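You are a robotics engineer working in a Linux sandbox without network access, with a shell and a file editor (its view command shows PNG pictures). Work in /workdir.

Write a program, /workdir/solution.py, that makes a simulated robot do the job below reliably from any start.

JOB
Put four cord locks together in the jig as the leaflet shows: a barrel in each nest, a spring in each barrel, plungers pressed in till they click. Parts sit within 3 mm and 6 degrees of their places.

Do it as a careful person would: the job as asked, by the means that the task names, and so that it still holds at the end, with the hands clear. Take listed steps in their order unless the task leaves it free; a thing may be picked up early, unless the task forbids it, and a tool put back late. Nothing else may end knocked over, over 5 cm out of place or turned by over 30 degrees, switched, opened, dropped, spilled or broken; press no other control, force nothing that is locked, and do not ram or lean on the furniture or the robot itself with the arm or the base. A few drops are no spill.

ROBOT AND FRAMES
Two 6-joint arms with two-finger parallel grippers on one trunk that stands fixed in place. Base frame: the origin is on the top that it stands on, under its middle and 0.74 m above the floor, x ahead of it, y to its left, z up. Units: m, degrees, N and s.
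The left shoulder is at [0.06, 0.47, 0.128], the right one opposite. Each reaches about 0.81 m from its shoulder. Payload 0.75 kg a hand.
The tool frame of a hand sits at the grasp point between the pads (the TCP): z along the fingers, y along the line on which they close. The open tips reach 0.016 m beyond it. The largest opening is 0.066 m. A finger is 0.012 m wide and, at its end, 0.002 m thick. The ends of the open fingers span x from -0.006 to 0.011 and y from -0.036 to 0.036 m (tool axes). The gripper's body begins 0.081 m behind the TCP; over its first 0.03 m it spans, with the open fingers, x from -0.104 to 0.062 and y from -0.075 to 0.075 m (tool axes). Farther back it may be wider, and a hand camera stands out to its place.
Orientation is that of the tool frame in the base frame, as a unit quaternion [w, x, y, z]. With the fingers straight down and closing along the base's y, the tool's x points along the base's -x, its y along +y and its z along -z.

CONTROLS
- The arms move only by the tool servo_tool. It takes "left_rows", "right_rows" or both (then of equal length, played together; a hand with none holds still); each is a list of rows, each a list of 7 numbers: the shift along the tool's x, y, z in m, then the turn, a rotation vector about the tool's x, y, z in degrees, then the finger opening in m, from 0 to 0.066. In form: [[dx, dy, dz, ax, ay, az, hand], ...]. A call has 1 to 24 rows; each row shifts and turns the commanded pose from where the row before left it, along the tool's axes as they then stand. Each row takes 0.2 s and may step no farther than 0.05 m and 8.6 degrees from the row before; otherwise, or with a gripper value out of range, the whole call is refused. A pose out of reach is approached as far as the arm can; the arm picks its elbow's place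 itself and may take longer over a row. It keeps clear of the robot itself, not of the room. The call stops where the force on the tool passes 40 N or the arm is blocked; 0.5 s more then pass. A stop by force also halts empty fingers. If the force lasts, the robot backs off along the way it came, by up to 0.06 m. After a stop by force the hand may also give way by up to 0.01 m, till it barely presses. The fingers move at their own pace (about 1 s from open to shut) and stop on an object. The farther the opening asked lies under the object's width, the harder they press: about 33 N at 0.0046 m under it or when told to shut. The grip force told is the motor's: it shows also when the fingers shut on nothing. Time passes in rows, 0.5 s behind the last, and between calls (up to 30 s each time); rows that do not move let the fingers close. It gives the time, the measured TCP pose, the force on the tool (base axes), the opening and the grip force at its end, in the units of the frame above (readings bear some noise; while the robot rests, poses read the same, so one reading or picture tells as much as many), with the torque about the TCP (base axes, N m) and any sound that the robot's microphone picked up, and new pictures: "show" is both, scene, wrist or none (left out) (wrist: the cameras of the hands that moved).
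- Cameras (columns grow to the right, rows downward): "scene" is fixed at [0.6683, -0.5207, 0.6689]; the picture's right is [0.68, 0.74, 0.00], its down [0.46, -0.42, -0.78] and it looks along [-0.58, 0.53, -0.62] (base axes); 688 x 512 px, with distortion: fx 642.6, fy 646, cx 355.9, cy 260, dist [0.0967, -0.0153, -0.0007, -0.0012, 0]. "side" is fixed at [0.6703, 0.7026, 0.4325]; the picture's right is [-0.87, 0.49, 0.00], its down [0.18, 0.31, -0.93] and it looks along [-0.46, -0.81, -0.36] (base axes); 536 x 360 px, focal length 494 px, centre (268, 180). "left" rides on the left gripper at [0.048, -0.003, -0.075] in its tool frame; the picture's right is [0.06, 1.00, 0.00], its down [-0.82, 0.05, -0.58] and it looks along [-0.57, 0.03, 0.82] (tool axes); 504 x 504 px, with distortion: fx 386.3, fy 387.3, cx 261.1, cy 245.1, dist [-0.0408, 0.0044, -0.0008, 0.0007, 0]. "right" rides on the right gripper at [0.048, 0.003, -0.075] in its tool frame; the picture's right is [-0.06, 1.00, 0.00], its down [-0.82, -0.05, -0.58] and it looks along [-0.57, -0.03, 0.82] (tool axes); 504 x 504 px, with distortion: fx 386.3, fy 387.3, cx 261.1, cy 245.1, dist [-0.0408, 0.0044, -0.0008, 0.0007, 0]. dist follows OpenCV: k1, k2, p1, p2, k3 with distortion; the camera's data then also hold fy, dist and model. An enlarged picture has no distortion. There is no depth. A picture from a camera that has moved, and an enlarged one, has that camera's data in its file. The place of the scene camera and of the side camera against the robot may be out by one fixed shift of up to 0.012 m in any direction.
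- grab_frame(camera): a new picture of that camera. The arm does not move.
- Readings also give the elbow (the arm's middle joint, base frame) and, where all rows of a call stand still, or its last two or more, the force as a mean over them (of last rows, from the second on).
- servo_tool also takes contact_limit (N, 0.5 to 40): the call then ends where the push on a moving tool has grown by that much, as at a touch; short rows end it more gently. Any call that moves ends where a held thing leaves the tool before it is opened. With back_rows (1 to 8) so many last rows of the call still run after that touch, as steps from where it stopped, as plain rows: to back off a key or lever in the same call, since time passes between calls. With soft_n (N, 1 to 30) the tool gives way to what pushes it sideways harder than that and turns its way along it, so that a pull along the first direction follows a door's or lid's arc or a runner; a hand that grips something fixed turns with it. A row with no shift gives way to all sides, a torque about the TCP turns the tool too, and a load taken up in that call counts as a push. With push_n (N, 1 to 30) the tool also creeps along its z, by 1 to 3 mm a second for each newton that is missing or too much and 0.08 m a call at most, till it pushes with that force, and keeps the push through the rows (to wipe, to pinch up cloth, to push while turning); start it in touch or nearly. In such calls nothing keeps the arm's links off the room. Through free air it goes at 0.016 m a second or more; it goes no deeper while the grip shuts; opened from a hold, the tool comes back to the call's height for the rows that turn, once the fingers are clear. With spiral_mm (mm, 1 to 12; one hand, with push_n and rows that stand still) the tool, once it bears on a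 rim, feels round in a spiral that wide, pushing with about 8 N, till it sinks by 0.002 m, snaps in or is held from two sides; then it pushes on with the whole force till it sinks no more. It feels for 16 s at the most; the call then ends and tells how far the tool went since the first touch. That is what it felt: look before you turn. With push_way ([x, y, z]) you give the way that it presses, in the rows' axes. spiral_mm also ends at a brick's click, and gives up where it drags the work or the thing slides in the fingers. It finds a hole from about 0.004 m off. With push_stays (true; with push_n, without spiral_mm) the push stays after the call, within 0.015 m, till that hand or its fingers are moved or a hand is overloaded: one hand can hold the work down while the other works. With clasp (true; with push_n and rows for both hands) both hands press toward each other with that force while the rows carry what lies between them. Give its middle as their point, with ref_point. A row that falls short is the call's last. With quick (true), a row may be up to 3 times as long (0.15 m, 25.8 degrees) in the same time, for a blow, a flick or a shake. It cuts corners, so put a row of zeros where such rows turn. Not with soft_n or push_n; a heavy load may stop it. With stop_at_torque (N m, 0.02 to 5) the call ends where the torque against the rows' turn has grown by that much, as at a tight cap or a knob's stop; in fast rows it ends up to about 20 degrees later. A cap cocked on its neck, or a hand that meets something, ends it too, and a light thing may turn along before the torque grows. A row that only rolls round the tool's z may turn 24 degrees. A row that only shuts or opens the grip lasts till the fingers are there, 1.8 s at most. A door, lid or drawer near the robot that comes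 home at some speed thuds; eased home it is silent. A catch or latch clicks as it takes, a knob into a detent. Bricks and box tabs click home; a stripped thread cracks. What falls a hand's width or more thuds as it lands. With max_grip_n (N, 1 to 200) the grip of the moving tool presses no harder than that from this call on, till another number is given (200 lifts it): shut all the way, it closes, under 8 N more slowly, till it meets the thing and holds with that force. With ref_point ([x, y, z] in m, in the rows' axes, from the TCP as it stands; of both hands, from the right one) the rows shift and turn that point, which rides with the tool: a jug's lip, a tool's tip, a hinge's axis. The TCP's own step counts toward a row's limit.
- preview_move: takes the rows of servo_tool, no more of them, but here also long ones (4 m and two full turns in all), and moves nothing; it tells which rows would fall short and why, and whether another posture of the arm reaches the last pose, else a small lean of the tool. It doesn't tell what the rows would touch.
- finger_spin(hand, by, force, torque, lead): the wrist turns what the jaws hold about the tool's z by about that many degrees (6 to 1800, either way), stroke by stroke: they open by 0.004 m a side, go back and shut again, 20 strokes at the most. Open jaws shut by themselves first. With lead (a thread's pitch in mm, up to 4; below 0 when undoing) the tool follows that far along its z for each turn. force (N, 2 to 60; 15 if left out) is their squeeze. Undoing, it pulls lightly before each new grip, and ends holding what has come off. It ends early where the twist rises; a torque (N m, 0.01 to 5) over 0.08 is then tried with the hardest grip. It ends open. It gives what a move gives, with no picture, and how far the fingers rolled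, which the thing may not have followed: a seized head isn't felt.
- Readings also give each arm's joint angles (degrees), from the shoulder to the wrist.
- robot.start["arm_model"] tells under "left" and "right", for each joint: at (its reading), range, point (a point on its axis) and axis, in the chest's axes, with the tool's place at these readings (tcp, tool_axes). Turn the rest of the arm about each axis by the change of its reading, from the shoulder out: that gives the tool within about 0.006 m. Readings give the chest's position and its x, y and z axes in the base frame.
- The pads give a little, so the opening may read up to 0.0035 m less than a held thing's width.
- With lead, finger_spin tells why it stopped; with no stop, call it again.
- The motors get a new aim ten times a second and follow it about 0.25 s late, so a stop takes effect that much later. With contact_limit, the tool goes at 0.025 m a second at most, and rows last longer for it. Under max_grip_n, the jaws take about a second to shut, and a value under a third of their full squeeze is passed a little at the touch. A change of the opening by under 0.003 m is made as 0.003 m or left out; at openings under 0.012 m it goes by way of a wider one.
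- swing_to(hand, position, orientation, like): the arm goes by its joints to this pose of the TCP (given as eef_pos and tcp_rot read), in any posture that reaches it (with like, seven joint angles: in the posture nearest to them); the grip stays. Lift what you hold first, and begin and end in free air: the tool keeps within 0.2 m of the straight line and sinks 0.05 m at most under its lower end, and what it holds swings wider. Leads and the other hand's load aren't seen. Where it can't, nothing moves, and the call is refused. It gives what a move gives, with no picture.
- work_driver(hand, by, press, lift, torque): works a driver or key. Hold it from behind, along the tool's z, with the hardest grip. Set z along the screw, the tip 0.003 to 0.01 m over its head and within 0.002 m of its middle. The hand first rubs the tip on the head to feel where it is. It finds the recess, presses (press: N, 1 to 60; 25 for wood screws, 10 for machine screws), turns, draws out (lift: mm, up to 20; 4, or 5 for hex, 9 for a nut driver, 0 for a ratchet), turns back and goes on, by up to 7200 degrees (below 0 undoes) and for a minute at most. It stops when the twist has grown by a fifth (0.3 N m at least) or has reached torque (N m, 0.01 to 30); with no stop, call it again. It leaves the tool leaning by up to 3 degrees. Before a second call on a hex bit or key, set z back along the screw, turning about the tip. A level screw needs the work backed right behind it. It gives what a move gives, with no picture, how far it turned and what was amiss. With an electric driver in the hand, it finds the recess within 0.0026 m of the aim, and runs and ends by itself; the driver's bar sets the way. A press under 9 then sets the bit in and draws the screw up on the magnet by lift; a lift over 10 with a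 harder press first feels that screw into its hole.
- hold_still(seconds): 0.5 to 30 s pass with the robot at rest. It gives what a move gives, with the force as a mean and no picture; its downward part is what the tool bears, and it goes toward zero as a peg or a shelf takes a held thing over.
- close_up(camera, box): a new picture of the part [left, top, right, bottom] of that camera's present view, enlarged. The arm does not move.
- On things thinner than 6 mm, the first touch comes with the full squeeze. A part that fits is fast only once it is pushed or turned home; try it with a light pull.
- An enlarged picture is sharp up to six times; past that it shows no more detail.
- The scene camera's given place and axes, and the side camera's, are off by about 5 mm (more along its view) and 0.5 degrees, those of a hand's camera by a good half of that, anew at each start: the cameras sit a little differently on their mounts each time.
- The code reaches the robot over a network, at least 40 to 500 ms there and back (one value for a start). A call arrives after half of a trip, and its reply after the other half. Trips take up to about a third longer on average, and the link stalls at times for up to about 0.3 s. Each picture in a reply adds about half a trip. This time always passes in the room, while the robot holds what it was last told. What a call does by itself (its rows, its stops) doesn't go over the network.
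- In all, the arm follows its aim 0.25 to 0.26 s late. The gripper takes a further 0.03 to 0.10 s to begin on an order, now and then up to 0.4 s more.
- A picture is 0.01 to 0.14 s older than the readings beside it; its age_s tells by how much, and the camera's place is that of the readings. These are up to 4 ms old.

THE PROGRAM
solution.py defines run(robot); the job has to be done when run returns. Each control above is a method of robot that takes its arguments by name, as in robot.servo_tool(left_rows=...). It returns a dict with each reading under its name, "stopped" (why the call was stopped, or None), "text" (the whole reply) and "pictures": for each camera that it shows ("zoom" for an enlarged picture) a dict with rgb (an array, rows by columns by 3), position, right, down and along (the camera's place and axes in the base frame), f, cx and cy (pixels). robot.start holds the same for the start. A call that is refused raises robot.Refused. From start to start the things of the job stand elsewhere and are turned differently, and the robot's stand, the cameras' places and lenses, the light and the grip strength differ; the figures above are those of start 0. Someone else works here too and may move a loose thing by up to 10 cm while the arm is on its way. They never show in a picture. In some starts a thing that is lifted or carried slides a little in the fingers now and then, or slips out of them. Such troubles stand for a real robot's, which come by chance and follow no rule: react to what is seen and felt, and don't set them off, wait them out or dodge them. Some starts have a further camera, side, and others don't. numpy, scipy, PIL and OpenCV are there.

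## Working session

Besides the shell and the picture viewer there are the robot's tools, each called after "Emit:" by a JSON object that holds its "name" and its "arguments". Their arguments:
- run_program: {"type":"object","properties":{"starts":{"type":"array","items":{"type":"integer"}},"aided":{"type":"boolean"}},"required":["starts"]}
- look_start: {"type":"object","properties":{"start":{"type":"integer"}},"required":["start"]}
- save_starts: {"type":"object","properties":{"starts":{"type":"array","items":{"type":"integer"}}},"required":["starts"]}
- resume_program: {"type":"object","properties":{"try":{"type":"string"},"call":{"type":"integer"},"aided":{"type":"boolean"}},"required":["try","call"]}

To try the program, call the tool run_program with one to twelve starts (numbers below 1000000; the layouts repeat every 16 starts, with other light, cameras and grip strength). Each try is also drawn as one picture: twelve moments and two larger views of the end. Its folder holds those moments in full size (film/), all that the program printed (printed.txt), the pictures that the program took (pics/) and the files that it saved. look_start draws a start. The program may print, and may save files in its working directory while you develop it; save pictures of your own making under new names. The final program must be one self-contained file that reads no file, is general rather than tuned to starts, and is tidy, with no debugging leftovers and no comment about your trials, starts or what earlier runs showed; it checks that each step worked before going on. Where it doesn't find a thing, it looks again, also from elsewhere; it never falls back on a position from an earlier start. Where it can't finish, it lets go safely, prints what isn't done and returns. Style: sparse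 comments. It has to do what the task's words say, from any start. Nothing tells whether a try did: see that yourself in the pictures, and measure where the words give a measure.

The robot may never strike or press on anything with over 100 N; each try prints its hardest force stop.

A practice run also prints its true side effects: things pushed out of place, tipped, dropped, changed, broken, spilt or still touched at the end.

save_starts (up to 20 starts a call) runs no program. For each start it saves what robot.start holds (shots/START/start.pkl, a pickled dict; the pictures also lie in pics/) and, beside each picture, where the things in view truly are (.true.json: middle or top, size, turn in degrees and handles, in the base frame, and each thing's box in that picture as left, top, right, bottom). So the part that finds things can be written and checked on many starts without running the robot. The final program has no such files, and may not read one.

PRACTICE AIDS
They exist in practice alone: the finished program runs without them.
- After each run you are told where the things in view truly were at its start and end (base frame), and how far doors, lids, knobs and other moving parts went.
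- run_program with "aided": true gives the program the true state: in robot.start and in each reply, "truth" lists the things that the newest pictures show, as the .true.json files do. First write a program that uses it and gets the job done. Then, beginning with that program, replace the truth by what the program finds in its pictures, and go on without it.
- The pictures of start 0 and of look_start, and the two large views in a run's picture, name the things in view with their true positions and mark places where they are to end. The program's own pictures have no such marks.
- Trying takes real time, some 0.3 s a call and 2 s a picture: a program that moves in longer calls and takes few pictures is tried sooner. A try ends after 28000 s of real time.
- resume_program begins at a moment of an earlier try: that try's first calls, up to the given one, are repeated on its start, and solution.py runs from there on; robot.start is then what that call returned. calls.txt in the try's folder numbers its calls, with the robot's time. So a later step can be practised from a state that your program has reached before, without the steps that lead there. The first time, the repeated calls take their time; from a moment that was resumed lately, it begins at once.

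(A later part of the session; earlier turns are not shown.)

```bash
cd /workdir && cat src/a_geom.py src/b_shape.py src/c_view.py
```

```text
"""Assembles four cord locks in the jig: barrels, then springs, then plungers.

The arms' readings are only roughly right, so every grasp and every insertion is steered by
the hand camera: shape models are fitted to the edges in its picture, which gives the part and
its target in one frame.
"""
import functools
import itertools
import re

import cv2
import numpy as np
from scipy import ndimage
from scipy.spatial.transform import Rotation

MM = 0.001
DEG = np.pi / 180
UP = np.array([0.0, 0.0, 1.0])
DOWN = np.diag([-1.0, 1.0, -1.0])
WIDE = 0.066


# ---------------------------------------------------------------- poses

def pose(position=(0, 0, 0), rotation=None):
    T = np.eye(4)
    T[:3, 3] = position
    if rotation is not None:
        T[:3, :3] = rotation
    return T


def turn(vector):
    return Rotation.from_rotvec(vector).as_matrix()


def about(axis, angle):
    c, s, zero = np.cos(angle), np.sin(angle), np.zeros_like(angle, float)
    rows = [[c, zero, s], [zero, zero + 1, zero], [-s, zero, c]] if axis == 'y' else \
        [[c, -s, zero], [s, c, zero], [zero, zero, zero + 1]]
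    return np.moveaxis(np.array(rows), (0, 1), (-2, -1))


def rotvec(R):
    return Rotation.from_matrix(R[:3, :3]).as_rotvec()


def upright(x, y, z=0.0, yaw=0.0):
    return pose((x, y, z), turn(UP * yaw))


def inv(T):
    return pose(-T[:3, :3].T @ T[:3, 3], T[:3, :3].T)


def apply(T, points):
    return np.asarray(points) @ T[:3, :3].T + T[:3, 3]


def carried(poses, points):
    return points[..., :3] @ np.swapaxes(poses[:, :3, :3], 1, 2) + poses[:, None, :3, 3]


def twist(T):
    return np.r_[T[:3, 3], rotvec(T)]


def untwist(v):
    return pose(v[:3], turn(v[3:]))


def shifted(T, shift):
    T = T.copy()
    T[..., :3, 3] += shift
    return T


def between(A, B, share):
    return pose(A[:3, 3] + share * (B[:3, 3] - A[:3, 3]), A[:3, :3] @ turn(share * rotvec(inv(A) @ B)))


def yaw_of(T):
    return np.arctan2(T[1, 0] - T[0, 1], T[0, 0] + T[1, 1])


def lean_of(T):
    return np.arccos(np.clip(T[2, 2], -1, 1))


def tilt_of(tools):
    return np.arccos(np.clip(-tools[..., 2, 2], -1, 1))


def spread_of(shift, angle):
    return np.r_[np.broadcast_to(shift, 3) * MM, np.broadcast_to(angle, 3) * DEG]


def norm(v):
    return np.linalg.norm(v, axis=-1)


def unit(v):
    return v / np.maximum(norm(v), 1e-12)[..., None]


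# ---------------------------------------------------------------- shapes

class Shape:
    """A skin over rounded rectangles (half x, half y, corner radius, z; mm), listed from the outside in.
    A cord hole (half y, z, radius) shows as a circle on both long sides."""

    def __init__(self, rings, steps=3, creases=(), hole=None):
        rings = np.array(rings, float) * MM
        quarter = np.repeat(np.arange(4), steps + 1)
        angle = (quarter + np.tile(np.linspace(0, 1, steps + 1), 4)) * np.pi / 2
        side = np.array([(1, 1), (-1, 1), (-1, -1), (1, -1)])[quarter]
        grid = np.array([np.c_[side * (hx - r + 1e-6, hy - r + 1e-6) + r * np.c_[np.cos(angle), np.sin(angle)],
                               np.full(len(angle), z)] for hx, hy, r, z in rings])
        ahead = np.roll(grid, -1, axis=1)
        quads = np.stack([grid[:-1], ahead[:-1], ahead[1:], grid[1:]], axis=2)
        normals = unit(np.cross(quads[:, :, 2] - quads[:, :, 0], quads[:, :, 3] - quads[:, :, 1]))
        closed = np.concatenate([np.broadcast_to(-UP, normals[:1].shape), normals,
                                 np.broadcast_to(UP, normals[:1].shape)])
        crease = np.zeros(grid.shape[:2], bool)
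        crease[list(creases)] = True
        self.vertices = grid.reshape(-1, 3)
        self.quads, self.normals = quads.reshape(-1, 4, 3), normals.reshape(-1, 3)
        self.start = np.concatenate([grid, grid[:-1]]).reshape(-1, 3)
        self.end = np.concatenate([ahead, grid[1:]]).reshape(-1, 3)
        self.faces = np.stack([np.concatenate([closed[:-1], np.roll(normals, 1, axis=1)]).reshape(-1, 3),
                               np.concatenate([closed[1:], normals]).reshape(-1, 3)], axis=1)
        self.crease = np.r_[crease.ravel(), np.zeros(len(self.normals), bool)]
        for sign in (1, -1) if hole else ():
            circle = (about('y', np.arange(12) * np.pi / 6) @ UP * hole[2] + (0, sign * hole[0], hole[1])) * MM
            self.start, self.end = np.r_[self.start, circle], np.r_[self.end, np.roll(circle, 1, axis=0)]
            self.faces = np.r_[self.faces, np.tile((0, sign, 0), (12, 2, 1))]
            self.crease = np.r_[self.crease, np.ones(12, bool)]
        hx, hy, _, z = rings[-1]
        self.quads = np.concatenate([self.quads, [[(hx, hy, z), (-hx, hy, z), (-hx, -hy, z), (hx, -hy, z)]]])
        self.normals = np.concatenate([self.normals, [UP]])

    def edges(self, eye):
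        """Indices of the outlines and creases that face the eye."""
        facing = np.einsum('nkj,nj->nk', self.faces, eye - self.start) > 0
        outline = facing[:, 0] != facing[:, 1]
        return np.flatnonzero(outline | (self.crease & facing.all(1)))

    def hides(self, points, eye):
        front = np.einsum('nj,nj->n', self.normals, eye - self.quads[:, 0]) > 0
        quads, normals = self.quads[front], self.normals[front]
        rays = unit(eye - points)
        reach = (np.einsum('nj,nj->n', normals, quads[:, 0]) - points @ normals.T) / (rays @ normals.T + 1e-12)
        hit = reach > 0.3 * MM
        for k in range(4):
            inward = np.cross(normals, quads[:, (k + 1) % 4] - quads[:, k])
            hit &= points @ inward.T + reach * (rays @ inward.T) >= np.einsum('nj,nj->n', inward, quads[:, k])
        return hit.any(1)


class Wire:
    """Bare lines that are always in sight."""

    def __init__(self, lines):
        self.start, self.end, self.vertices = lines[:, 0], lines[:, 1], lines.reshape(-1, 3)

    def edges(self, eye):
        return np.arange(len(self.start))

    def hides(self, points, eye):
        return np.zeros(len(points), bool)


def finger_lines(opening):
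    """Outer ridge, tip and inner ridge of each finger in the tool's frame."""
    lines = np.array([[(8.5, 2.5, 15.5), (14.7, 14.3, -14)], [(8.5, 0, 15.5), (-1.2, 0, 15.5)],
                      [(-1.2, 0, 15.5), (-15.2, 3.8, -24)]]) * MM + (0, opening / 2, 0)
    return np.r_[lines, lines * (1, -1, 1)]


def hand_points(opening):
    """Points on the hand in the tool's frame, each with the room it needs."""
    half = opening / 2 / MM
    finger = [(x, half + y, z, room) for z, xs, ys, room in
              ((15.5, (-1, 8.5), (0, 2.5), 1), (0, (-7, 12), (1.5, 9), 3), (-14, (-12, 15), (3, 14.5), 4),
               (-40, (-21, 20), (5, 25), 7), (-66, (-30, 27), (5, 40), 9)) for x in xs for y in ys]
    rail = [(x, y, z, 10) for x in (-35, 0, 35) for y in (25, max(55, half + 42)) for z in (-81, -120)]
    bracket = [(x, y, z, 10) for x, z in ((-70, -81), (-104, -88), (-104, -120), (-80, -150), (62, -72), (62, -100))
               for y in (0, 24)]
    wrist = [(x, y, z, 10) for x, y in ((-38, 0), (-27, 27), (0, 38), (27, 27), (38, 0)) for z in (-160, -205)]
    points = np.array(finger + rail + bracket + wrist) * MM
    return np.r_[points, points * (1, -1, 1, 1)]


class Kind:
    """A sort of part. In mm: the half sizes of its head and its foot, its height, how high up the fingers take it,
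    and above the jig's plate the rim that it enters, its foot when it is let go and its foot at the end.
    `bar` is the score from which a patch of a picture counts as one; `lie` is its lean when it has fallen over."""

    def __init__(self, name, shape, head, foot, height, hold, rim, release, seat, bar, lie=90):
        self.name, self.shape, self.bar, self.head, self.foot = name, shape, bar, np.array(head) * MM, np.array(foot) * MM
        self.height, self.hold, self.rim, self.release, self.seat = np.array([height, hold, rim, release, seat]) * MM
        self.round = head[0] == head[1]
        self.middle = UP * self.height / 2
        self.corners = np.array([(x * half[0], y * half[1], z, MM) for half, z in ((self.foot, 0), (self.head, self.height))
                                 for x in (-1, 1) for y in (-1, 1)])
        tipped = [(0, 0, 0), (lie, 0, 0)] + ([] if self.round else [(0, lie, 0), (180, 0, 0)])
        self.rests = []
        for R in turn(np.array(tipped) * DEG):
            self.rests.append(pose(-R @ self.middle - UP * ((shape.vertices - self.middle) @ R[2]).min(), R))


BARREL = Kind('barrel', Shape([(11.4, 9.9, 2.8, 0), (12, 10.5, 3.4, 0.6), (12, 10.5, 3.4, 31.4), (11.4, 9.9, 2.8, 32),
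                               (9.85, 8.25, 2.5, 32), (8.75, 7.15, 1.4, 30.9), (8.75, 7.15, 1.4, 14)],
                              creases=(2, 5), hole=(10.5, 24.75, 4.05)),
              head=(12, 10.5), foot=(12, 10.5), height=32, hold=22, rim=11.6, release=0.5, seat=0, bar=1.3)
SPRING = Kind('spring', Shape([(5.8, 5.8, 5.8, 0.7), (6.3, 6.3, 6.3, 1.2), (6.3, 6.3, 6.3, 14.8), (5.8, 5.8, 5.8, 15.3),
                               (5.3, 5.3, 5.3, 14.8), (5.3, 5.3, 5.3, 1.2)], steps=5, creases=(5,)),
              head=(6.3, 6.3), foot=(6.3, 6.3), height=16, hold=13, rim=32, release=24.5, seat=3, bar=1.45)
PLUNGER = Kind('plunger', Shape([(7.8, 6.1, 1.4, 0), (8.4, 6.7, 2, 0.6), (8.4, 6.7, 2, 20), (10.5, 9, 3, 20),
                                 (10.5, 9, 3, 26.5), (9, 7.5, 1.5, 28)], creases=(4, 5), hole=(6.7, 9.75, 4)),
               head=(10.5, 9), foot=(8.4, 6.7), height=28, hold=24, rim=32, release=21.5, seat=19, bar=1.4, lie=84)
NEST = Shape([(17.5, 16, 2.5, 0), (17.5, 16, 2.5, 11.6), (13.85, 12.35, 1, 11.6), (12.35, 10.85, 0.2, 10.1),
              (12.35, 10.85, 0.2, 0)], creases=(1, 3))
PAD = np.array([3, 0, 13]) * MM
PITCH, PLATE, NEST_DEPTH = 56 * MM, 10 * MM, 11.6 * MM
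NESTS = [upright((k - 1.5) * PITCH, 0) for k in range(4)]


# ---------------------------------------------------------------- pictures

class View:
    """One picture with its lens and the camera's pose."""
    BORDER = 60

    def __init__(self, picture):
        self.rgb = np.asarray(picture['rgb'], np.uint8)
        self.pose = pose(picture['position'], Rotation.from_matrix(
            np.array([picture['right'], picture['down'], picture['along']]).T).as_matrix())
        self.f = np.array([picture['f'], picture.get('fy', picture['f'])], float)
        self.centre = np.array([picture['cx'], picture['cy']], float) - 0.5
        self.dist = np.array(picture.get('dist', np.zeros(5)), float)
        self.size = np.array(self.rgb.shape[1::-1])
        self.tone = cv2.GaussianBlur(np.log(self.rgb.astype(np.float32) + 20), (0, 0), 0.6)
        self.blind = np.zeros(self.rgb.shape[:2], np.uint8)

    def ridges(self):
        """For eight directions, where the picture has an edge across that direction."""
        dx, dy = (cv2.Sobel(self.tone, cv2.CV_32F, *order, scale=1.4 / 8) for order in ((1, 0), (0, 1)))
        maps = []
        for angle in np.arange(8) * np.pi / 8:
            slope = (dx * np.float32(np.cos(angle)) + dy * np.float32(np.sin(angle))) ** 2
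            slope = slope[..., 0] + slope[..., 1] + slope[..., 2]
            clear = slope / (slope + 0.08 ** 2) * (self.blind == 0)
            maps.append(np.pad(cv2.GaussianBlur(clear, (0, 0), 1.2) - cv2.GaussianBlur(clear, (0, 0), 5), self.BORDER))
        return maps

    def project(self, points):
        """Pixels of points given in the camera's frame."""
        x, y = np.clip(points[:, :2] / np.maximum(points[:, 2:], 1e-4), -1.6, 1.6).T
        k1, k2, p1, p2, k3 = self.dist
        r2 = x * x + y * y
        gain = 1 + r2 * (k1 + r2 * (k2 + r2 * k3))
        return np.c_[x * gain + 2 * p1 * x * y + p2 * (r2 + 2 * x * x),
                     y * gain + 2 * p2 * x * y + p1 * (r2 + 2 * y * y)] * self.f + self.centre

    def rays(self, pixels):
        matrix = np.array([[self.f[0], 0, self.centre[0]], [0, self.f[1], self.centre[1]], [0, 0, 1]])
        flat = cv2.undistortPoints(np.array(pixels, float).reshape(-1, 1, 2), matrix, self.dist)[:, 0]
        return np.c_[flat, np.ones(len(flat))]

    def on_plane(self, pixels, height):
        rays = self.rays(pixels) @ self.pose[:3, :3].T
        return self.pose[:3, 3] + rays * (height - self.pose[2, 3]) / np.minimum(rays[:, 2:], -0.05)

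    def mask_fingers(self, tool, opening):
        self.blind[:] = 0
        for outer, tip, inner in self.project(apply(tool, finger_lines(opening).reshape(-1, 3))).reshape(2, 3, 2, 2):
            ends = [line[0] + 1000 * unit(line[1] - line[0]) for line in (inner, outer)]
            cv2.fillPoly(self.blind, [np.array([outer[0], *tip, *ends], np.int32)], 1)
        self.blind = cv2.dilate(self.blind, np.ones((7, 7), np.uint8))
        self.__dict__.pop('ridges', None)

    def sees(self, pixels, margin=3):
        inside = ((pixels >= margin) & (pixels <= self.size - 1 - margin)).all(1)
        col, row = np.clip(np.round(pixels).astype(int), 0, self.size - 1).T
        return inside & (self.blind[row, col] == 0)


def sample(image, pixels):
    pixels = pixels.astype(np.float32)
    return cv2.remap(image, pixels[..., 0], pixels[..., 1], cv2.INTER_LINEAR, borderMode=cv2.BORDER_REPLICATE)


class Outline:
    """Points on the visible edges of a rigid group [(shape, place in the group)] standing at T in the camera."""

    def __init__(self, view, group, T, others=(), spacing=4.0):
        points, along, edge = [], [], []
        for number, (shape, place) in enumerate(group):
            ids = shape.edges(inv(T @ place)[:3, 3])
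            start, end = apply(place, shape.start[ids]), apply(place, shape.end[ids])
            length = norm(view.project(apply(T, end)) - view.project(apply(T, start)))
            count = np.minimum(np.round(length / spacing + 0.2), 60).astype(int)
            which = np.repeat(np.arange(len(ids)), count)
            share = (np.arange(len(which)) - np.repeat(np.cumsum(count) - count, count) + 0.5) / count[which]
            points.append(start[which] + share[:, None] * (end - start)[which])
            along.append(unit(end - start)[which])
            edge.append(ids[which] + 10000 * number)
        points, along, edge = np.concatenate(points), np.concatenate(along), np.concatenate(edge)
        seen = apply(T, points)
        keep = view.sees(view.project(seen)) & (seen[:, 2] > 0.02)
        for shape, at in [(shape, T @ place) for shape, place in group] + list(others):
            pixels, cover = view.project(seen), view.project(apply(at, shape.vertices))
            near = keep & ((pixels >= cover.min(0) - 1) & (pixels <= cover.max(0) + 1)).all(1)
            if near.any():
                keep[near] = ~shape.hides(apply(inv(at), seen[near]), inv(at)[:3, 3])
        self.view, self.points, self.along, self.edge = view, points[keep], along[keep], edge[keep]

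    def pixels(self, T):
        return self.view.project(apply(T, self.points))

    def normals(self, T):
        step = unit(self.view.project(apply(T, self.points + self.along * 1e-4)) - self.pixels(T))
        return np.c_[step[:, 1], -step[:, 0]]

    def slopes(self, T, offsets):
        """Contrast across each point at the given offsets, averaged with its neighbours on the same edge."""
        pixels, normals = self.pixels(T), self.normals(T)
        spots = pixels[:, None] + offsets[None, :, None] * normals[:, None]
        slope = sample(self.view.tone, spots + 0.7 * normals[:, None]) - \
            sample(self.view.tone, spots - 0.7 * normals[:, None])
        total, count = slope.copy(), np.ones(len(slope))
        for k in (-2, -1, 1, 2):
            same = np.roll(self.edge, k) == self.edge
            total[same] += np.roll(slope, k, axis=0)[same]
            count += same
        return norm(total) / count[:, None]

    def jacobian(self, T):
        pixels, normals = self.pixels(T), self.normals(T)
        return np.stack([np.einsum('nj,nj->n', self.pixels(T @ untwist(step)) - pixels, normals)
                         for step in np.eye(6) * 1e-5], axis=1) / 1e-5

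    def misses(self, T, reach):
        """For each point the offset to the likeliest edge in the picture, and how clear that edge is."""
        offsets = np.arange(-reach - 1, reach + 1.01, 0.5)
        slope = self.slopes(T, offsets)
        inner = slope[:, 1:-1]
        peak = (inner >= slope[:, :-2]) & (inner > slope[:, 2:])
        worth = peak * inner / (inner + 0.15) * np.exp(-0.5 * (offsets[1:-1] / (0.6 * reach)) ** 2)
        best = worth.argmax(1) + 1
        low, mid, high = (slope[np.arange(len(slope)), best + k] for k in (-1, 0, 1))
        miss = offsets[best] + 0.25 * np.clip((high - low) / np.maximum(2 * mid - low - high, 1e-6), -2, 2)
        return miss, (worth.max(1) > 0) * mid ** 2 / (mid ** 2 + 0.06 ** 2)


class Fit:
    """Moves a group from T until its edges lie on the picture's. `spread` tells how far T may be off."""

    def __init__(self, view, group, T, spread, others=(), reaches=(8, 6, 4, 3, 2, 2), prior=None):
        prior = T if prior is None else prior
        stiffness = np.diag(np.asarray(spread, float) ** -2)
        self.T, self.support, self.count, self.cov = T, 0.0, 0, np.linalg.inv(stiffness)
        for reach in reaches:
            outline = Outline(view, group, T, others)
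            if len(outline.points) < 12:
                return
            miss, clear = outline.misses(T, reach)
            J, off, step = outline.jacobian(T), twist(inv(prior) @ T), np.zeros(6)
            for width in np.linspace(0.6, 0.25, 5) * reach:
                weight = clear / (1 + ((miss - J @ step) / width) ** 2) ** 2 / (0.6 * reach) ** 2
                normal = J.T @ (J * weight[:, None]) + stiffness
                step = np.linalg.solve(normal, J.T @ (weight * miss) - stiffness @ off)
            T = T @ untwist(step)
        self.T, self.count, self.cov = T, len(miss), np.linalg.inv(normal)
        self.support = float(np.mean(clear * np.exp(-0.5 * ((miss - J @ step) / 0.7) ** 2)))

    def evidence(self):
        return (self.support - 0.35) * np.sqrt(self.count)


def search(view, group, seeds, spread, others=(), radius=20, keep=3, prior=None):
    """Slides each seed's outline over the picture, fits from the best few places and returns the best fit."""
    found, width = [], 2 * radius + 1
    for T in seeds:
        outline = Outline(view, group, T, others)
        if len(outline.points) < 12:
            continue
        normals = outline.normals(T)
        ways = np.round(np.arctan2(normals[:, 1], normals[:, 0]) / (np.pi / 8)).astype(int) % 8
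        corners = np.round(outline.pixels(T)).astype(int) + View.BORDER - radius
        score = sum(view.ridges[way][row:row + width, col:col + width] for way, (col, row) in zip(ways, corners))
        depth = apply(T, outline.points)[:, 2].mean()
        for row, col in np.argwhere((score == ndimage.maximum_filter(score, 7)) & (score >= 0.6 * score.max())):
            shift = np.r_[(np.array([col, row]) - radius) / view.f * depth, 0]
            found.append((score[row, col] / (len(ways) + 10), shifted(T, shift), T if prior is None else prior))
    found.sort(key=lambda entry: -entry[0])
    fits = [Fit(view, group, start, spread, others, prior=centre) for _, start, centre in found[:keep]]
    return max(fits, key=Fit.evidence, default=None)
```

```bash
cd /workdir && cat src/d_kin.py src/e_arm.py
```

```text
# ---------------------------------------------------------------- kinematics

class Chain:
    """Joints: heading, upper arm's lean, elbow, forearm roll, wrist pitch, wrist roll."""

    def __init__(self, model, chest):
        points = np.array(model['point'], float)
        self.shoulder = points[1] + chest
        self.upper, self.fore = norm(points[3] - points[1]), norm(points[5] - points[3])
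        self.hand = norm(np.array(model['tcp']) - points[5])

    def forward(self, q):
        """The tool's pose for one set of joints or for many."""
        q = np.asarray(q).T
        R = about('z', q[0]) @ about('y', q[1])
        elbow = self.shoulder + R[..., 2] * self.upper
        R = R @ about('y', q[2])
        wrist = elbow + R[..., 2] * self.fore
        R = R @ about('z', q[3]) @ about('y', q[4]) @ about('z', q[5])
        T = np.zeros(R.shape[:-2] + (4, 4))
        T[..., :3, :3], T[..., :3, 3], T[..., 3, 3] = R, wrist + R[..., 2] * self.hand, 1
        return T

    def inverse(self, T):
        """Joints for one pose or for many; one that is out of reach gives a stretched elbow."""
        x, y, z = (T[..., :3, 3] - T[..., :3, 2] * self.hand - self.shoulder).T
        out = np.hypot(x, y)
        bend = np.arccos(np.clip((out ** 2 + z ** 2 - self.upper ** 2 - self.fore ** 2)
                                 / (2 * self.upper * self.fore), -1, 1))
        lean = np.arctan2(out, z) - np.arctan2(self.fore * np.sin(bend), self.upper + self.fore * np.cos(bend))
        heading = np.arctan2(y, x)
        R = np.swapaxes(about('z', heading) @ about('y', lean + bend), -1, -2) @ T[..., :3, :3]
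        return np.array([heading, lean, bend, np.arctan2(R[..., 1, 2], R[..., 0, 2]),
                         np.arccos(np.clip(R[..., 2, 2], -1, 1)), np.arctan2(R[..., 2, 1], -R[..., 2, 0])]).T


# ---------------------------------------------------------------- arms

class Trouble(Exception):
    """A step did not go as planned."""


class Barred(Trouble):
    """The robot would not go that way."""


class Calibration:
    """Kalman filter for what parts each arm's readings from the truth, and for the jig's place."""
    ARM = np.r_[np.full(6, 2 * DEG), 3 * DEG, 3 * DEG, DEG, DEG, spread_of(1.5, 0.3)]

    def __init__(self):
        self.state = np.zeros(2 * len(self.ARM) + 3)
        self.cov = np.diag(np.r_[self.ARM, self.ARM, 0.3, 0.3, 1] ** 2)

    def jig(self, state=None):
        x, y, yaw = (self.state if state is None else state)[-3:]
        return upright(x, y, PLATE, yaw)

    def guesses(self, count):
        return np.random.default_rng(0).multivariate_normal(self.state, self.cov, count)

    def update(self, residual, noise):
        state = self.state
        for _ in range(3):
            miss = residual(state)
            J = np.array([residual(state + step) - miss for step in np.eye(len(state)) * 1e-6]).T / 1e-6
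            miss = miss + J @ (self.state - state)
            weight = np.linalg.inv(J @ self.cov @ J.T + noise)
            gain = self.cov @ J.T @ weight
            state = self.state - gain @ miss
        if miss @ weight @ miss > 40:
            return False
        cov = self.cov - gain @ J @ self.cov
        self.state, self.cov = state, (cov + cov.T) / 2
        return True


class Friction:
    """How far each joint's command has to lead the joint, by posture and by the way it moves; learnt on the go."""
    SCALE = np.array([0.15, 0.6, 0.4, 0.1, 0.25, 0.2])[:, None, None] * DEG

    def __init__(self):
        self.weights = np.array([(0, 0, 0.2, 0), (-1, -1.6, 1.1, 0.45), (-0.2, 0, 0.5, 0), (0, 0, 0.1, 0),
                                 (0, 0, 0.35, 0), (0, 0, 0.25, 0)]) * DEG
        self.cov = np.eye(4) * self.SCALE ** 2

    @staticmethod
    def terms(q, way):
        out = np.full(6, np.sin(q[1]) - 0.5)
        return np.c_[np.ones(6), out, way, way * out]

    def lead(self, q, way):
        return (self.weights * self.terms(q, way)).sum(1)

    def learn(self, q, way, lead):
        for joint in np.flatnonzero(way):
            terms, scale = self.terms(q, way)[joint], self.SCALE[joint, 0, 0]
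            cov = self.cov[joint] + np.diag([1, 0, 1, 0]) * (0.06 * scale) ** 2
            gain = cov @ terms / (terms @ cov @ terms + (0.12 * scale) ** 2)
            self.weights[joint] += gain * (lead[joint] - self.weights[joint] @ terms)
            self.cov[joint] = cov - np.outer(gain, terms @ cov)


class Arm:
    """One arm. Poses and joints given to it are true ones; it turns them into what the motors should read."""
    STILL = np.array([0.03, 0.03, 0.04, 0.1, 0.08, 0.15]) * DEG
    SOFT = np.array([1, 1, 1, 4, 4, 4])
    PACE = np.array([4, 4, 5, 7, 7, 7.5]) * DEG

    def __init__(self, robot, name, calibration):
        self.robot, self.name, self.calibration = robot, name, calibration
        self.side = 1 if name == 'left' else -1
        self.terms = slice(0, 16) if name == 'left' else slice(16, 32)
        self.chain = Chain(robot.start['arm_model'][name], np.array(robot.start['chest position']))
        self.friction = Friction()
        self.clicks, self.barred, self.astray, self.way_out = 0, [], False, None
        self.take(robot.start)
        self.command = self.chain.forward(self.read)
        self.mount = inv(self.command) @ View(robot.start['pictures'][name]).pose
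        self.mount_known, self.sightings = False, 0
        self.grip = WIDE
        self.load, self.hold, self.width, self.parked = None, None, None, False

    def take(self, reply):
        w, x, y, z = reply[self.name + '_tcp_rot']
        self.read = self.chain.inverse(pose(reply[self.name + '_eef_pos'], Rotation.from_quat([x, y, z, w]).as_matrix()))
        self.opening, self.force = reply[self.name + '_opening'], np.array(reply[self.name + '_ft_force'])
        self.reply = reply
        self.clicks += bool(re.search(r'heard:.*(snap|click)', reply.get('text', '')))

    def bend(self, q, state=None):
        """What each joint truly stands at beyond its reading: an offset and a sag under load."""
        terms = (self.calibration.state if state is None else state)[self.terms]
        _, lean, elbow, roll, pitch, _ = np.asarray(q).T
        fore = self.chain.fore * np.sin(lean + elbow)
        loads = (0 * lean, self.chain.upper * np.sin(lean) + fore - 0.4, fore - 0.29, np.sin(roll) * np.sin(pitch),
                 np.sin(lean + elbow + pitch), 0 * lean)
        return terms[:6] + np.r_[0, terms[6:10], 0] * np.transpose(loads)

    @property
    def q(self):
        return self.read + self.bend(self.read)

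    def tool(self, state=None):
        terms = (self.calibration.state if state is None else state)[self.terms]
        return self.chain.forward(self.read + self.bend(self.read, state)) @ untwist(terms[10:])

    def joints(self, T):
        return self.chain.inverse(T @ inv(untwist(self.calibration.state[self.terms][10:])))

    def reading(self, q):
        return q - self.bend(q - self.bend(q - self.bend(q)))

    def swing(self, q):
        """Goes to a nearby pose by an absolute order, after which the commanded pose is known again."""
        read = self.reading(q)
        goal = self.chain.forward(read + self.friction.lead(read, np.zeros(6)))
        try:
            self.take(self.robot.swing_to(hand=self.name, position=goal[:3, 3].tolist(), orientation=np.roll(
                Rotation.from_matrix(goal[:3, :3]).as_quat(), 1).tolist(), like=self.reply[self.name + '_joint angles']))
        except self.robot.Refused as refusal:
            raise Trouble(str(refusal)) from None
        self.command, self.astray = goal, False
        self.check()

    def check(self):
        cut_short = 'out of reach' in self.reply['text']
        if cut_short or self.reply['stopped']:
            self.command, self.astray = self.chain.forward(self.read), True
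            if cut_short or 'blocked' in self.reply['stopped']:
                self.barred.append(self.q)
            raise Trouble(self.reply['stopped'] or 'the %s hand fell short' % self.name)

    def drive(self, aims):
        rows, poses = [], [self.command]
        for goal in self.chain.forward(aims):
            start, step = poses[-1], twist(inv(poses[-1]) @ goal)
            count = int(max(norm(step[:3]) / 0.047, norm(step[3:]) / (8.3 * DEG))) + 1
            for k in range(count):
                # The robot rounds each row, so the commanded pose is kept up with rounded steps.
                step = twist(inv(poses[-1]) @ between(start, goal, (k + 1) / count))
                shift, angles = step[:3].round(4), (step[3:] / DEG).round(2)
                poses.append(poses[-1] @ pose(shift, turn(angles * DEG)))
                rows.append([*shift.tolist(), *angles.tolist(), float(self.grip)])
        for first in range(0, len(rows), 24):
            order = {self.name + '_rows': rows[first:first + 24]}
            short = len(rows) > 4 and re.search(r'fall short: rows? (\d+)', self.robot.preview_move(**order)['text'])
            if short:
                read = self.chain.inverse(poses[first + int(short[1])])
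                self.barred.append(read + self.bend(read))
                raise Barred('the %s hand would fall short' % self.name)
            self.take(self.robot.servo_tool(**order))
            self.command = poses[min(first + 24, len(rows))]
            self.check()

    def follow(self, path, free=True):
        """Runs through joint positions, leading each joint by its friction, and then takes the lead off."""
        anchor, way, aims = self.read, np.zeros(6), []
        for read in map(self.reading, path):
            moving = np.abs(read - anchor) > self.STILL
            way, anchor = np.where(moving, np.sign(read - anchor), way), np.where(moving, read, anchor)
            if not aims:
                aims.append(self.read + self.friction.lead(self.read, way))
            aims.append(read + self.friction.lead(read, way))
        self.drive(aims + [aims[-1]] * 2 + [read + self.friction.lead(read, np.zeros(6))])
        if np.abs(read - self.read).max() > 4 * DEG:
            self.astray = True
            raise Trouble('the %s arm is not where it was sent' % self.name)
        if free:
            self.friction.learn(read, way, aims[-1] - self.read)

    def travel(self, corners):
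        corners = np.array([self.q, *corners])
        marks = np.r_[0, np.cumsum(np.abs(np.diff(corners, axis=0) / self.PACE).max(1) + 1e-6)]
        steps = np.r_[0.3, 0.7, np.ones(max(int(marks[-1]) - 1, 0)), 0.7, 0.3]
        at = np.cumsum(steps) / steps.sum() * marks[-1]
        self.follow(np.array([np.interp(at, marks, joint) for joint in corners.T]).T)

    def line(self, T, step=8 * MM, free=True):
        start = self.tool()
        gap = twist(inv(start) @ T)
        count = int(max(norm(gap[:3]), norm(gap[3:]) * 0.1) / step) + 1
        self.follow([self.joints(between(start, T, (k + 1) / count)) for k in range(count)], free)

    def lower(self, T, way=UP, touch=0.0, step=2.5 * MM, give=7 * MM):
        """Comes down to a pose from the given direction, in steps that each make up for the last one's error.
        Nearer than `touch`, what a step falls short by turns into a push, until that reaches `give` or a click
        is heard. Returns the distance that is left."""
        def joints(distance):
            return self.joints(shifted(T, way * distance))

        def remaining():
            return (self.tool() - T)[:3, 3] @ way

        if self.way_out is None:
            self.way_out = self.tool()
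        left, clicks, owed = remaining(), self.clicks, 0.0
        ahead = max(left - step, 0)
        moves, aim = joints(ahead) - self.q, self.reading(joints(ahead))
        aim = aim + self.friction.lead(aim, np.sign(moves) * (np.abs(moves) > self.STILL))
        levers = (self.chain.forward(self.q + np.eye(6) * 1e-4) - self.chain.forward(self.q))[:, :3, 3] @ way / 1e-4
        push = -levers * self.SOFT / (levers ** 2 @ self.SOFT)
        for _ in range(int((left + give) / step) + 12):
            self.drive([aim] * 2)
            was, left = left, remaining()
            short = left - ahead
            owed = 0 if left < touch <= was else max(owed + short, 0)
            note('   lower', round(left / MM, 1), round(owed / MM, 1), (self.tool() - shifted(T, way * left))[:2, 3] / MM, norm(rotvec(inv(T) @ self.tool())) / DEG, self.force)
            stuck = owed > (give if left < touch else 14 * MM) and short > step / 2
            if left < 0.7 * MM or stuck or self.clicks > clicks or self.force[2] > 34:
                break
            if left < touch and short > 0:
                aim = aim + joints(max(left - step, 0)) - joints(ahead) + push * short + 0.7 * (joints(left) - self.q)
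            else:
                aim = aim + joints(max(left - step, 0)) - self.q
            ahead = max(left - step, 0)
        return left

    def relax(self):
        self.drive([self.read + self.friction.lead(self.read, np.zeros(6))] * 2)

    def back_out(self):
        """Returns to where the last descent began."""
        if self.way_out is not None:
            self.line(self.way_out, free=False)
            self.way_out = None

    def set_fingers(self, opening):
        self.grip = opening
        self.drive([self.chain.inverse(self.command)] * 2)

    def look(self):
        view = View(self.robot.grab_frame(camera=self.name)['pictures'][self.name])
        if not self.mount_known:
            self.find_fingers(view)
        view.pose = self.tool() @ self.mount
        view.mask_fingers(inv(self.mount), self.opening)
        return view

    def find_fingers(self, view):
        """The fingertips in the picture tell how the camera sits on the hand."""
        group, given = [(Wire(finger_lines(self.opening)), np.eye(4))], inv(self.mount)
        seeds = [shifted(given, given[:3, 3] * farther) for farther in np.linspace(-0.14, 0.14, 15)]
        fit = search(view, group, seeds, spread_of(3, 0.3), radius=35, prior=given)
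        if fit and fit.support > 0.75:
            self.mount, self.mount_known = inv(fit.T), True
```

```bash
cd /workdir && cat src/f_room.py src/g_parts.py src/h_job.py
```

```text
# ---------------------------------------------------------------- free space

def table_mask(view):
    """The pixels that show the bare green top."""
    red, green, blue = np.moveaxis(cv2.GaussianBlur(view.tone, (0, 0), 1.2), 2, 0)
    tint = green - (red + blue) / 2
    likely = (tint > 0.08) & (green > red - 0.03) & (green > blue) & (view.blind == 0)
    return likely & (tint > 0.5 * np.median(tint[likely])) if likely.mean() > 0.02 else likely & False


class Room:
    """What the hands keep clear of. Where no bare top has been seen, something tall may stand."""
    CELL, TALL, STEEP, BEHIND = 6 * MM, 0.275, 3.5, 0.095
    LOW, HIGH = np.array([-170, -30, 12, -80, 12, -168]) * DEG, np.array([170, 76, 160, 80, 121, 168]) * DEG
    TRUNK = [(0, 0, 0.048, 0.045), (0, 0, 0.04, 0.1), (0.06, 0.47, 0.1, 0.025), (0.06, -0.47, 0.1, 0.025),
             (0.06, 0.47, 0.06, 0.17), (0.06, -0.47, 0.06, 0.17)]
    # The robot keeps its hand, taken as wide open, out of these balls round the arm's foot.
    BALLS, OPEN_HAND = np.array([(0.042, 0.428, 0.063, 0.074), (0.105, 0.43, 0.06, 0.061)]), hand_points(WIDE)
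    MAST = np.array([0, 0, 0.097]), unit(np.array([-0.162, 0, 0.476])), 0.02

    def __init__(self):
        self.cells = np.stack(np.meshgrid(np.arange(-0.3, 0.65, self.CELL), np.arange(-0.6, 0.6, self.CELL), 0,
                                          indexing='ij'), axis=-1)[:, :, 0]
        self.bare = np.zeros(self.cells.shape[:2], bool)
        self.looks = np.zeros(self.bare.shape)
        for x, y, radius, _ in self.TRUNK:
            self.clear(upright(x, y), 1.5 * radius)

    def shown(self, view, camera, cells):
        """The cells' pixels from a camera pose, and how well (0 to 1) each is seen."""
        points = apply(inv(camera), cells)
        pixels = view.project(points)
        sharp = np.clip((0.6 - norm(points)) / 0.25, 0, 1) * (camera[2, 3] > 0.5 * norm(points))
        return pixels, sharp * (view.sees(pixels, 8) & (points[:, 2] > 0))

    def add(self, view, sure=True):
        pixels, sharp = self.shown(view, view.pose, self.cells.reshape(-1, 3))
        pixels, sharp = pixels.reshape(*self.bare.shape, 2), sharp.reshape(self.bare.shape)
        self.looks += sharp
        if sure:
            self.mark(ndimage.binary_opening((sample(table_mask(view).astype(np.float32), pixels) > 0.9) & (sharp > 0)))

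    def clear(self, T, radius):
        self.mark(norm(self.cells[..., :2] - T[:2, 3]) < radius)

    def mark(self, bare):
        self.bare |= bare
        self.inside = self.CELL * (ndimage.distance_transform_edt(~self.bare) - ndimage.distance_transform_edt(self.bare))

    def depth(self, spots):
        """How far inside the unseen part of the top each spot lies; below 0 on bare top."""
        index = np.moveaxis(spots[..., :2] - self.cells[0, 0, :2], -1, 0) / self.CELL
        return ndimage.map_coordinates(self.inside, index, order=1, mode='nearest')

    def clearance(self, arm, qs, points, posts):
        """Per set of joints, the room to spare (m) for the given points of the hand and for the joints.
        Posts are upright cylinders: x, y, radius, height."""
        qs = np.asarray(qs)
        at = carried(arm.chain.forward(qs), points)
        x, y, z = np.moveaxis(at, -1, 0)
        # Something tall, like the leaflet, leans away from the robot; its sides are upright.
        foot = np.stack([x - np.sign(x - arm.chain.shoulder[0]) * z / self.STEEP, y], axis=-1)
        gap = np.minimum(z, np.maximum(-np.minimum(self.depth(at), self.depth(foot)), z - self.TALL))
        for *middle, radius, height in self.TRUNK + list(posts):
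            gap = np.minimum(gap, np.maximum(np.hypot(x - middle[0], y - middle[1]) - radius, z - height))
        base, axis, radius = self.MAST
        gap = np.minimum(gap, norm(np.cross(at - base, axis)) - radius)
        read = qs - arm.bend(qs)
        spread = carried(arm.chain.forward(read), self.OPEN_HAND) * (1, arm.side, 1)
        own = norm(spread[:, :, None] - self.BALLS[:, :3]) - self.BALLS[:, 3] - self.OPEN_HAND[:, 3:]
        limits = np.minimum(read - self.LOW, self.HIGH - read).min(1)
        for q in arm.barred:
            limits = np.minimum(limits, np.abs(qs - q).max(1) - 3 * DEG)
        # An upper arm that leans back sweeps the space behind the shoulder, which no camera shows.
        back, heading = np.maximum(11 * DEG - qs[:, 1], 0), -arm.side * qs[:, 0]
        behind = (0.32 * np.sin(back) + 0.02) * np.sin(heading) + 0.03 * np.abs(np.cos(heading))
        return np.minimum.reduce([(gap - points[..., 3]).min(1), own.min((1, 2)), np.where(limits < 0, 0.3 * limits, 1),
                                  self.BEHIND - behind])

    def route(self, arm, goal, points, posts):
        """Corners of a clear path in joint space from where the arm is."""
        start, random = arm.q, np.random.default_rng(0)
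        ends = self.clearance(arm, [start, goal], points, posts)

        def cost(corners):
            legs = [np.linspace(a, b, int(np.abs((b - a) / arm.PACE).max() * 2.5) + 2)
                    for a, b in zip([start, *corners], corners)]
            qs = np.concatenate(legs)
            tips = arm.chain.forward(qs)[:, :3, 3]
            wanted = np.minimum.reduce([np.full(len(qs), 12 * MM), ends[0] + 0.15 * norm(tips - tips[0]),
                                        ends[1] + 0.15 * norm(tips - tips[-1])])
            room = self.clearance(arm, qs, points, posts)
            short = (wanted - room).max()
            return len(qs) / 100 + max(short, 0) / MM, short, room.min()

        best = [goal]
        score, short, least = cost(best)
        for attempt in range(400):
            if short < 0.5 * MM and (attempt == 0 or attempt > 40):
                break
            corners = best[:-1] if attempt % 2 and len(best) > 1 else \
                [start + share * (goal - start) for share in np.sort(random.uniform(0, 1, 2))]
            stray = random.normal(size=(2, 6)) * (10, 10, 12, 3, 10, 25) * DEG * random.choice((0.2, 0.5, 1, 2))
            corners = [*(corners + stray), goal]
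            trial = cost(corners)
            if trial[0] < score:
                best, (score, short, least) = corners, trial
        if least < min(ends[0], 0) - 2 * MM:
            raise Trouble('no clear way for the %s arm' % arm.name)
        return best


# ---------------------------------------------------------------- loose parts

def disc(diameter):
    return cv2.getStructuringElement(cv2.MORPH_ELLIPSE, (int(diameter) | 1,) * 2)


def spot_parts(view, table, cell=1.5):
    """Dark or orange patches of the parts' widths in the picture as seen from straight above."""
    steps = np.arange(-330, 330, cell) * MM
    cells = np.stack(np.meshgrid(view.pose[0, 3] + steps, view.pose[1, 3] + steps, 0.012, indexing='ij'), -1)[:, :, 0]
    points = apply(inv(view.pose), cells.reshape(-1, 3))
    pixels = view.project(points)
    seen = view.sees(pixels) & (points[:, 2] > 0) & (norm(points) < min(0.46, 2.2 * view.pose[2, 3]))
    seen = seen.reshape(cells.shape[:2])
    red, green, blue = np.moveaxis(sample(view.tone, pixels.reshape(*seen.shape, 2)), 2, 0)
    light = np.where(seen, green, 0).astype(np.float32)
    narrow, wide = (cv2.morphologyEx(light, cv2.MORPH_BLACKHAT, disc(size / cell)) * seen for size in (21, 44))
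    orange = np.clip(np.minimum(red - green, red - blue - 0.15), 0, 0.4) * seen
    bare = sample(table.astype(np.float32), pixels.reshape(*seen.shape, 2)) * seen
    on_top = cv2.blur(bare, (35, 35)) > 0.35 * cv2.blur(seen.astype(np.float32), (35, 35))
    for kind, image, blur, least in ((PLUNGER, orange, 6, 0.12), (BARREL, wide, 8, 0.22), (SPRING, narrow, 4, 0.13)):
        image = cv2.GaussianBlur(image, (0, 0), blur / cell)
        peaks = (image == cv2.dilate(image, disc(3.5 * blur / cell))) & (image > least) & seen & on_top
        for spot in cells[peaks][np.argsort(-image[peaks])]:
            yield kind, spot


def silhouette(view, shape, T):
    mask = np.zeros(view.blind.shape, np.uint8)
    if T[2, 3] > 0.03:
        cv2.fillConvexPoly(mask, cv2.convexHull(np.int32(view.project(apply(T, shape.vertices)) + 0.5)), 1)
    return mask


def stands_out(view, table, kind, T):
    """How far the picture shows the part's colour inside its outline and something else, best the top, around it."""
    body, size = silhouette(view, kind.shape, T), view.f[0] * MM / max(T[2, 3], 0.05)
    inside = (cv2.erode(body, disc(2 * size + 2)) > 0) & (view.blind == 0)
    around = (cv2.dilate(body, disc(9 * size + 4)) > cv2.dilate(body, disc(3 * size + 2))) & (view.blind == 0)
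    if inside.sum() < 20 or around.sum() < 20:
        return 0
    red, green, blue = np.moveaxis(view.tone, 2, 0)
    if kind is PLUNGER:
        alike = red - green > 0.12
    else:
        alike = (green < (np.percentile(green[around], 60) + np.percentile(green[inside], 35)) / 2) & (red - green < 0.15)
    return alike[inside].mean() - alike[around].mean() + 0.4 * (table[around].mean() - table[inside].mean())


class Part:
    """A loose part, and from how far it was seen."""

    def __init__(self, kind, T, distance):
        self.kind, self.T, self.distance, self.middle = kind, T, distance, apply(T, kind.middle)
        self.standing = self.T[2, 2] > 0.9

    def post(self):
        corners = apply(self.T, self.kind.shape.vertices)
        return (*self.middle[:2], norm(corners[:, :2] - self.middle[:2]).max(), corners[:, 2].max())


def fit_part(view, kind, spot, floor, rests, others=()):
    """The best fit of a part that rests near a spot in one of the given ways."""
    fits = []
    for rest in rests:
        level = abs(rest[2, 2]) > 0.5
        yaws = [0] if kind.round and level else np.arange(0, 180 if level or kind.round else 360, 20) * DEG
        height = floor + apply(rest, kind.middle)[2]
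        eye = view.pose[:3, 3]
        x, y, _ = eye + (spot - eye) * (height - eye[2]) / (spot[2] - eye[2])
        group, spread = [(kind.shape, rest)], spread_of((8, 8, 2.5), (1, 1, 15) if level else (3, 3, 15))
        best = search(view, group, [inv(view.pose) @ upright(x, y, floor, yaw) for yaw in yaws], spread, others,
                      radius=min(int(view.f[0] * 7 * MM / norm(spot - eye)), 40))
        if best is None:
            continue
        rivals = [best]
        if level and not kind.round:
            seen = view.pose @ best.T
            across = upright(*seen[:2, 3], floor, yaw_of(seen) + np.pi / 2)
            rivals.append(Fit(view, group, inv(view.pose) @ across, spread, others))
        for fit in rivals:
            fit.T = fit.T @ rest
        fits += rivals
    return max(fits, key=Fit.evidence, default=None)


def find_parts(view, taken, thorough=False):
    """The loose parts in a picture, but for what lies within the mask."""
    table, taken, parts = table_mask(view), taken.copy(), []

    def credit(kind, fit):
        if not fit or fit.support < 0.42 or view.sees(view.project(apply(fit.T, kind.shape.vertices))).mean() < 0.7:
            return -1
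        return fit.support + stands_out(view, table, kind, fit.T) - kind.bar

    for kind, spot in spot_parts(view, table):
        col, row = np.round(view.project(apply(inv(view.pose), [spot]))[0]).astype(int)
        if taken[row, col]:
            continue
        fit = fit_part(view, kind, spot, 0, kind.rests[:1])
        score, near = credit(kind, fit), norm(spot - view.pose[:3, 3]) < 0.22
        if (score < 0 and (near or thorough)) or (near and thorough):
            other = fit_part(view, kind, spot, 0, kind.rests[1:])
            if credit(kind, other) > max(score, 0.1) + 0.05 and (score < 0 or other.evidence() > fit.evidence()):
                fit, score = other, credit(kind, other)
        if score > 0:
            parts.append(Part(kind, view.pose @ fit.T, norm(fit.T[:3, 3])))
            taken |= cv2.dilate(silhouette(view, kind.shape, fit.T), disc(5))
    return parts


# ---------------------------------------------------------------- the bench

def spot_jig(view):
    """A first guess at the jig's pose in the camera: four blue patches in a row at the nests' pitch."""
    red, green, blue = np.moveaxis(view.tone, 2, 0)
    mask = ((blue - red > 0.3) & (blue - green > 0.12) & (view.blind == 0)).astype(np.uint8)
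    count, _, stats, _ = cv2.connectedComponentsWithStats(cv2.morphologyEx(mask, cv2.MORPH_CLOSE, np.ones((3, 3))))
    boxes = stats[1:][stats[1:, 4] > 80]
    if len(boxes) < 4:
        return
    spots = view.on_plane(boxes[:, :2] + boxes[:, 2:4] / 2, PLATE + NEST_DEPTH / 2)
    for a, b in itertools.combinations(spots, 2):
        scale = 3 * PITCH / norm(b - a)
        if 0.8 < scale < 1.25 and all(norm(spots - (a + (b - a) * k / 3)).min() < 10 * MM for k in (1, 2)):
            T = inv(view.pose) @ upright(*(a + b)[:2] / 2, PLATE, np.arctan2(*(b - a)[1::-1]))
            yield pose(T[:3, 3] * scale, T[:3, :3])


class Bench:
    """What is known of the jig and the parts, and how to find out more."""

    def __init__(self, robot):
        self.robot, self.calibration, self.room = robot, Calibration(), Room()
        self.arms = [Arm(robot, name, self.calibration) for name in ('left', 'right')]
        self.jig_known = False
        self.parts = []
        self.filled = [[] for _ in NESTS]
        self.view = None

    # ------------------------------------------------------------ getting about

    def posts(self, skip=None):
        posts = []
        for number, nest in enumerate(NESTS if self.jig_known else []):
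            x, y = (self.calibration.jig() @ nest)[:2, 3]
            posts += [(x, y, 0.04, PLATE), (x, y, 0.021, PLATE + NEST_DEPTH)]
            if number != skip:
                posts += [(x, y, 0.015, PLATE + kind.seat + kind.height) for kind in self.filled[number]]
        return posts + [part.post() for part in self.parts if part is not skip]

    def points(self, arm):
        points = hand_points(max(arm.opening, arm.grip))
        if arm.load:
            points = np.r_[points, np.c_[apply(arm.hold, arm.load.corners[:, :3]), arm.load.corners[:, 3]]]
        return points

    def go(self, arm, q):
        for _ in range(4):
            try:
                return arm.travel(self.room.route(arm, q, self.points(arm), self.posts()))
            except Barred:
                if np.abs(arm.barred[-1] - q).max() < 3 * DEG:
                    break
        raise Trouble('the %s arm cannot get there' % arm.name)

    def park(self, arm):
        self.go(arm, arm.joints(pose((0.36, 0.44 * arm.side, 0.32), DOWN)))
        arm.parked = True

    def wake(self, arm):
        """Straight up from the first pose, and to the side."""
        toward = arm.tool()[:3, 3] - arm.chain.shoulder
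        q = arm.joints(pose(np.r_[arm.chain.shoulder[:2] + unit(toward[:2]) * np.clip(norm(toward[:2]), 0.33, 0.4), 0.32],
                            arm.tool()[:3, :3]))
        arm.swing(q)
        self.park(arm)

    def vantage(self, arm, aim, distance, yaws, row=-0.3):
        """The best clear joints from which the camera shows a point at this distance above the fingers."""
        options = [(yaw, tilt) for yaw in yaws for tilt in np.array([0, -15, 15, 30, 45]) * DEG]
        spot = apply(arm.mount, unit(np.array([0, row, 1])) * distance)
        turns = [about('z', yaw) @ DOWN @ about('y', -tilt) for yaw, tilt in options]
        qs = arm.joints(np.array([pose(aim - R @ spot, R) for R in turns]))
        room = self.room.clearance(arm, qs, self.points(arm), self.posts())
        cost = np.abs(np.array(options)[:, 1]) / (15 * DEG) + np.abs((qs - arm.q) / arm.PACE).max(1) / 15 \
            + np.maximum(20 * MM - room, 0) / (5 * MM)
        if room[cost.argmin()] < 3 * MM:
            raise Trouble('no clear place to look from')
        return qs[cost.argmin()]

    def look(self, arm):
        self.view = arm.look()
        return self.view

    def in_hand(self, arm):
        return [(arm.load.shape, inv(arm.mount) @ arm.hold)] if arm.load else []

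    def explore(self, arm, centre, width, heights=(0.2, 0.32)):
        """Looks from the clear spot that shows most of what has been seen least around the centre."""
        poses = np.array([pose((x, arm.side * y, z), about('z', yaw * DEG) @ DOWN @ about('y', tilt * DEG))
                          for x in np.arange(-0.04, 0.4, 0.08) for y in np.arange(0.02, 0.4, 0.08) for z in heights
                          for yaw in range(0, 360, 45) for tilt in (0, 20)])
        qs = arm.joints(poses)
        clear = self.room.clearance(arm, qs, self.points(arm), self.posts()) > 15 * MM
        if not clear.any():
            raise Trouble('no clear place to look from')
        cells = self.room.cells[::4, ::4].reshape(-1, 3)
        worth = np.exp(-(norm(cells[:, :2] - centre) / width) ** 4) * 0.2 ** self.room.looks[::4, ::4].ravel()
        view = self.view or self.look(arm)
        gains = [self.room.shown(view, T @ arm.mount, cells)[1] @ worth / (60 + np.abs((q - arm.q) / arm.PACE).max())
                 for T, q in zip(poses[clear], qs[clear])]
        self.go(arm, qs[clear][np.argmax(gains)])
        return self.look(arm)

    # ------------------------------------------------------------ the jig

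    def jig_group(self):
        return [(NEST, nest) for nest in NESTS] + [(kind.shape, shifted(nest, UP * kind.seat))
                                                   for nest, kinds in zip(NESTS, self.filled)
                                                   for kind in kinds if kind is not SPRING]

    def see_jig(self, arm, view):
        """Fits the jig in a picture and refines the calibration by it."""
        calibration, group, spread, others = self.calibration, self.jig_group(), spread_of(10, 3), self.in_hand(arm)

        def expected(state):
            return inv(arm.tool(state) @ arm.mount) @ calibration.jig(state)

        def in_sight(T):
            return view.sees(view.project(apply(T, [nest[:3, 3] for nest in NESTS]))).sum()

        fit = search(view, group, [expected(calibration.state)], spread, others, 30) if arm.sightings > 2 else None
        if not fit or fit.support < 0.72:
            seeds = [expected(state) for state in calibration.guesses(30)] if self.jig_known else []
            # Until the arm is known, a part of the row could be taken for another.
            if not arm.sightings:
                seeds = [T for T in seeds + list(spot_jig(view)) if in_sight(T) == 4]
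            fit = search(view, group, seeds, spread, others, radius=40, keep=6)
        if not fit or fit.support < (0.55 if arm.sightings > 2 else 0.68) or fit.count < 90 or lean_of(view.pose @ fit.T) > 15 * DEG \
                or (not arm.sightings and in_sight(fit.T) < 4):
            return None
        seen = view.pose @ fit.T
        if not self.jig_known:
            calibration.state[-3:], self.jig_known = (*seen[:2, 3], yaw_of(seen)), True
        elif seen[:3, 0] @ calibration.jig()[:3, 0] < 0:
            fit = Fit(view, group, fit.T @ upright(0, 0, 0, np.pi), spread, reaches=(2,))
        noise = 2 * fit.cov + np.diag(spread_of(0.5, 0.2) ** 2)
        if not calibration.update(lambda state: twist(inv(expected(state)) @ fit.T), noise):
            return None
        arm.sightings += 1
        view.pose = arm.tool() @ arm.mount
        return fit

    def calibrate(self, arm):
        for attempt in range(8):
            centre = self.calibration.jig()[:2, 3] if self.jig_known else (0.15, 0)
            view = self.explore(arm, centre, 0.1 + 0.04 * attempt, heights=(0.32,))
            found = self.see_jig(arm, view)
            self.room.add(view, sure=found)
            if found:
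                break
        else:
            raise Trouble('the jig was not found')
        for nest, along in itertools.product(NESTS, (-0.02, 0.02)):
            self.room.clear(self.calibration.jig() @ nest @ upright(along, 0), 0.045)
        for distance, along, turned in ((0.26, 0, 0), (0.19, 0.03, 35), (0.17, -0.03, -30)):
            jig = self.calibration.jig()
            across = yaw_of(jig) + (turned + np.array([90, 270])) * DEG
            self.go(arm, self.vantage(arm, apply(jig, (along, 0, 0)), distance, across))
            view = self.look(arm)
            if self.see_jig(arm, view) and arm.sightings > 2:
                self.see_parts(arm, view)

    # ------------------------------------------------------------ the parts

    def see_parts(self, arm, view, thorough=False):
        """Brings the list of loose parts and the map up to date by a picture."""
        self.room.add(view)
        jig = inv(view.pose) @ self.calibration.jig()
        taken = np.zeros_like(view.blind)
        for shape, T in [(shape, jig @ place) for shape, place in self.jig_group()] + self.in_hand(arm):
            taken |= silhouette(view, shape, T)
        found = find_parts(view, cv2.dilate(taken, disc(7)), thorough)
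        table = table_mask(view)
        for old in list(self.parts):
            T = inv(view.pose) @ old.T
            if 0.05 < T[2, 3] < old.distance + 0.1 and view.sees(view.project(apply(T, old.kind.shape.vertices))).all() \
                    and table[silhouette(view, old.kind.shape, T) > 0].mean() > 0.9 \
                    and stands_out(view, table, old.kind, T) < 0.25:
                self.parts.remove(old)
        for part in found:
            same = [old for old in self.parts
                    if norm(old.middle[:2] - part.middle[:2]) < 0.9 * (old.kind.head[1] + part.kind.head[1]) + 2 * MM]
            if all(part.distance < old.distance + 0.04 for old in same):
                self.parts = [old for old in self.parts if old not in same] + [part]
                self.room.clear(pose(part.middle), 0.026)
        return found

    def survey(self, arm, centre, width, thorough=False):
        view = self.explore(arm, centre, width)
        self.see_jig(arm, view)
        self.see_parts(arm, view, thorough)
```

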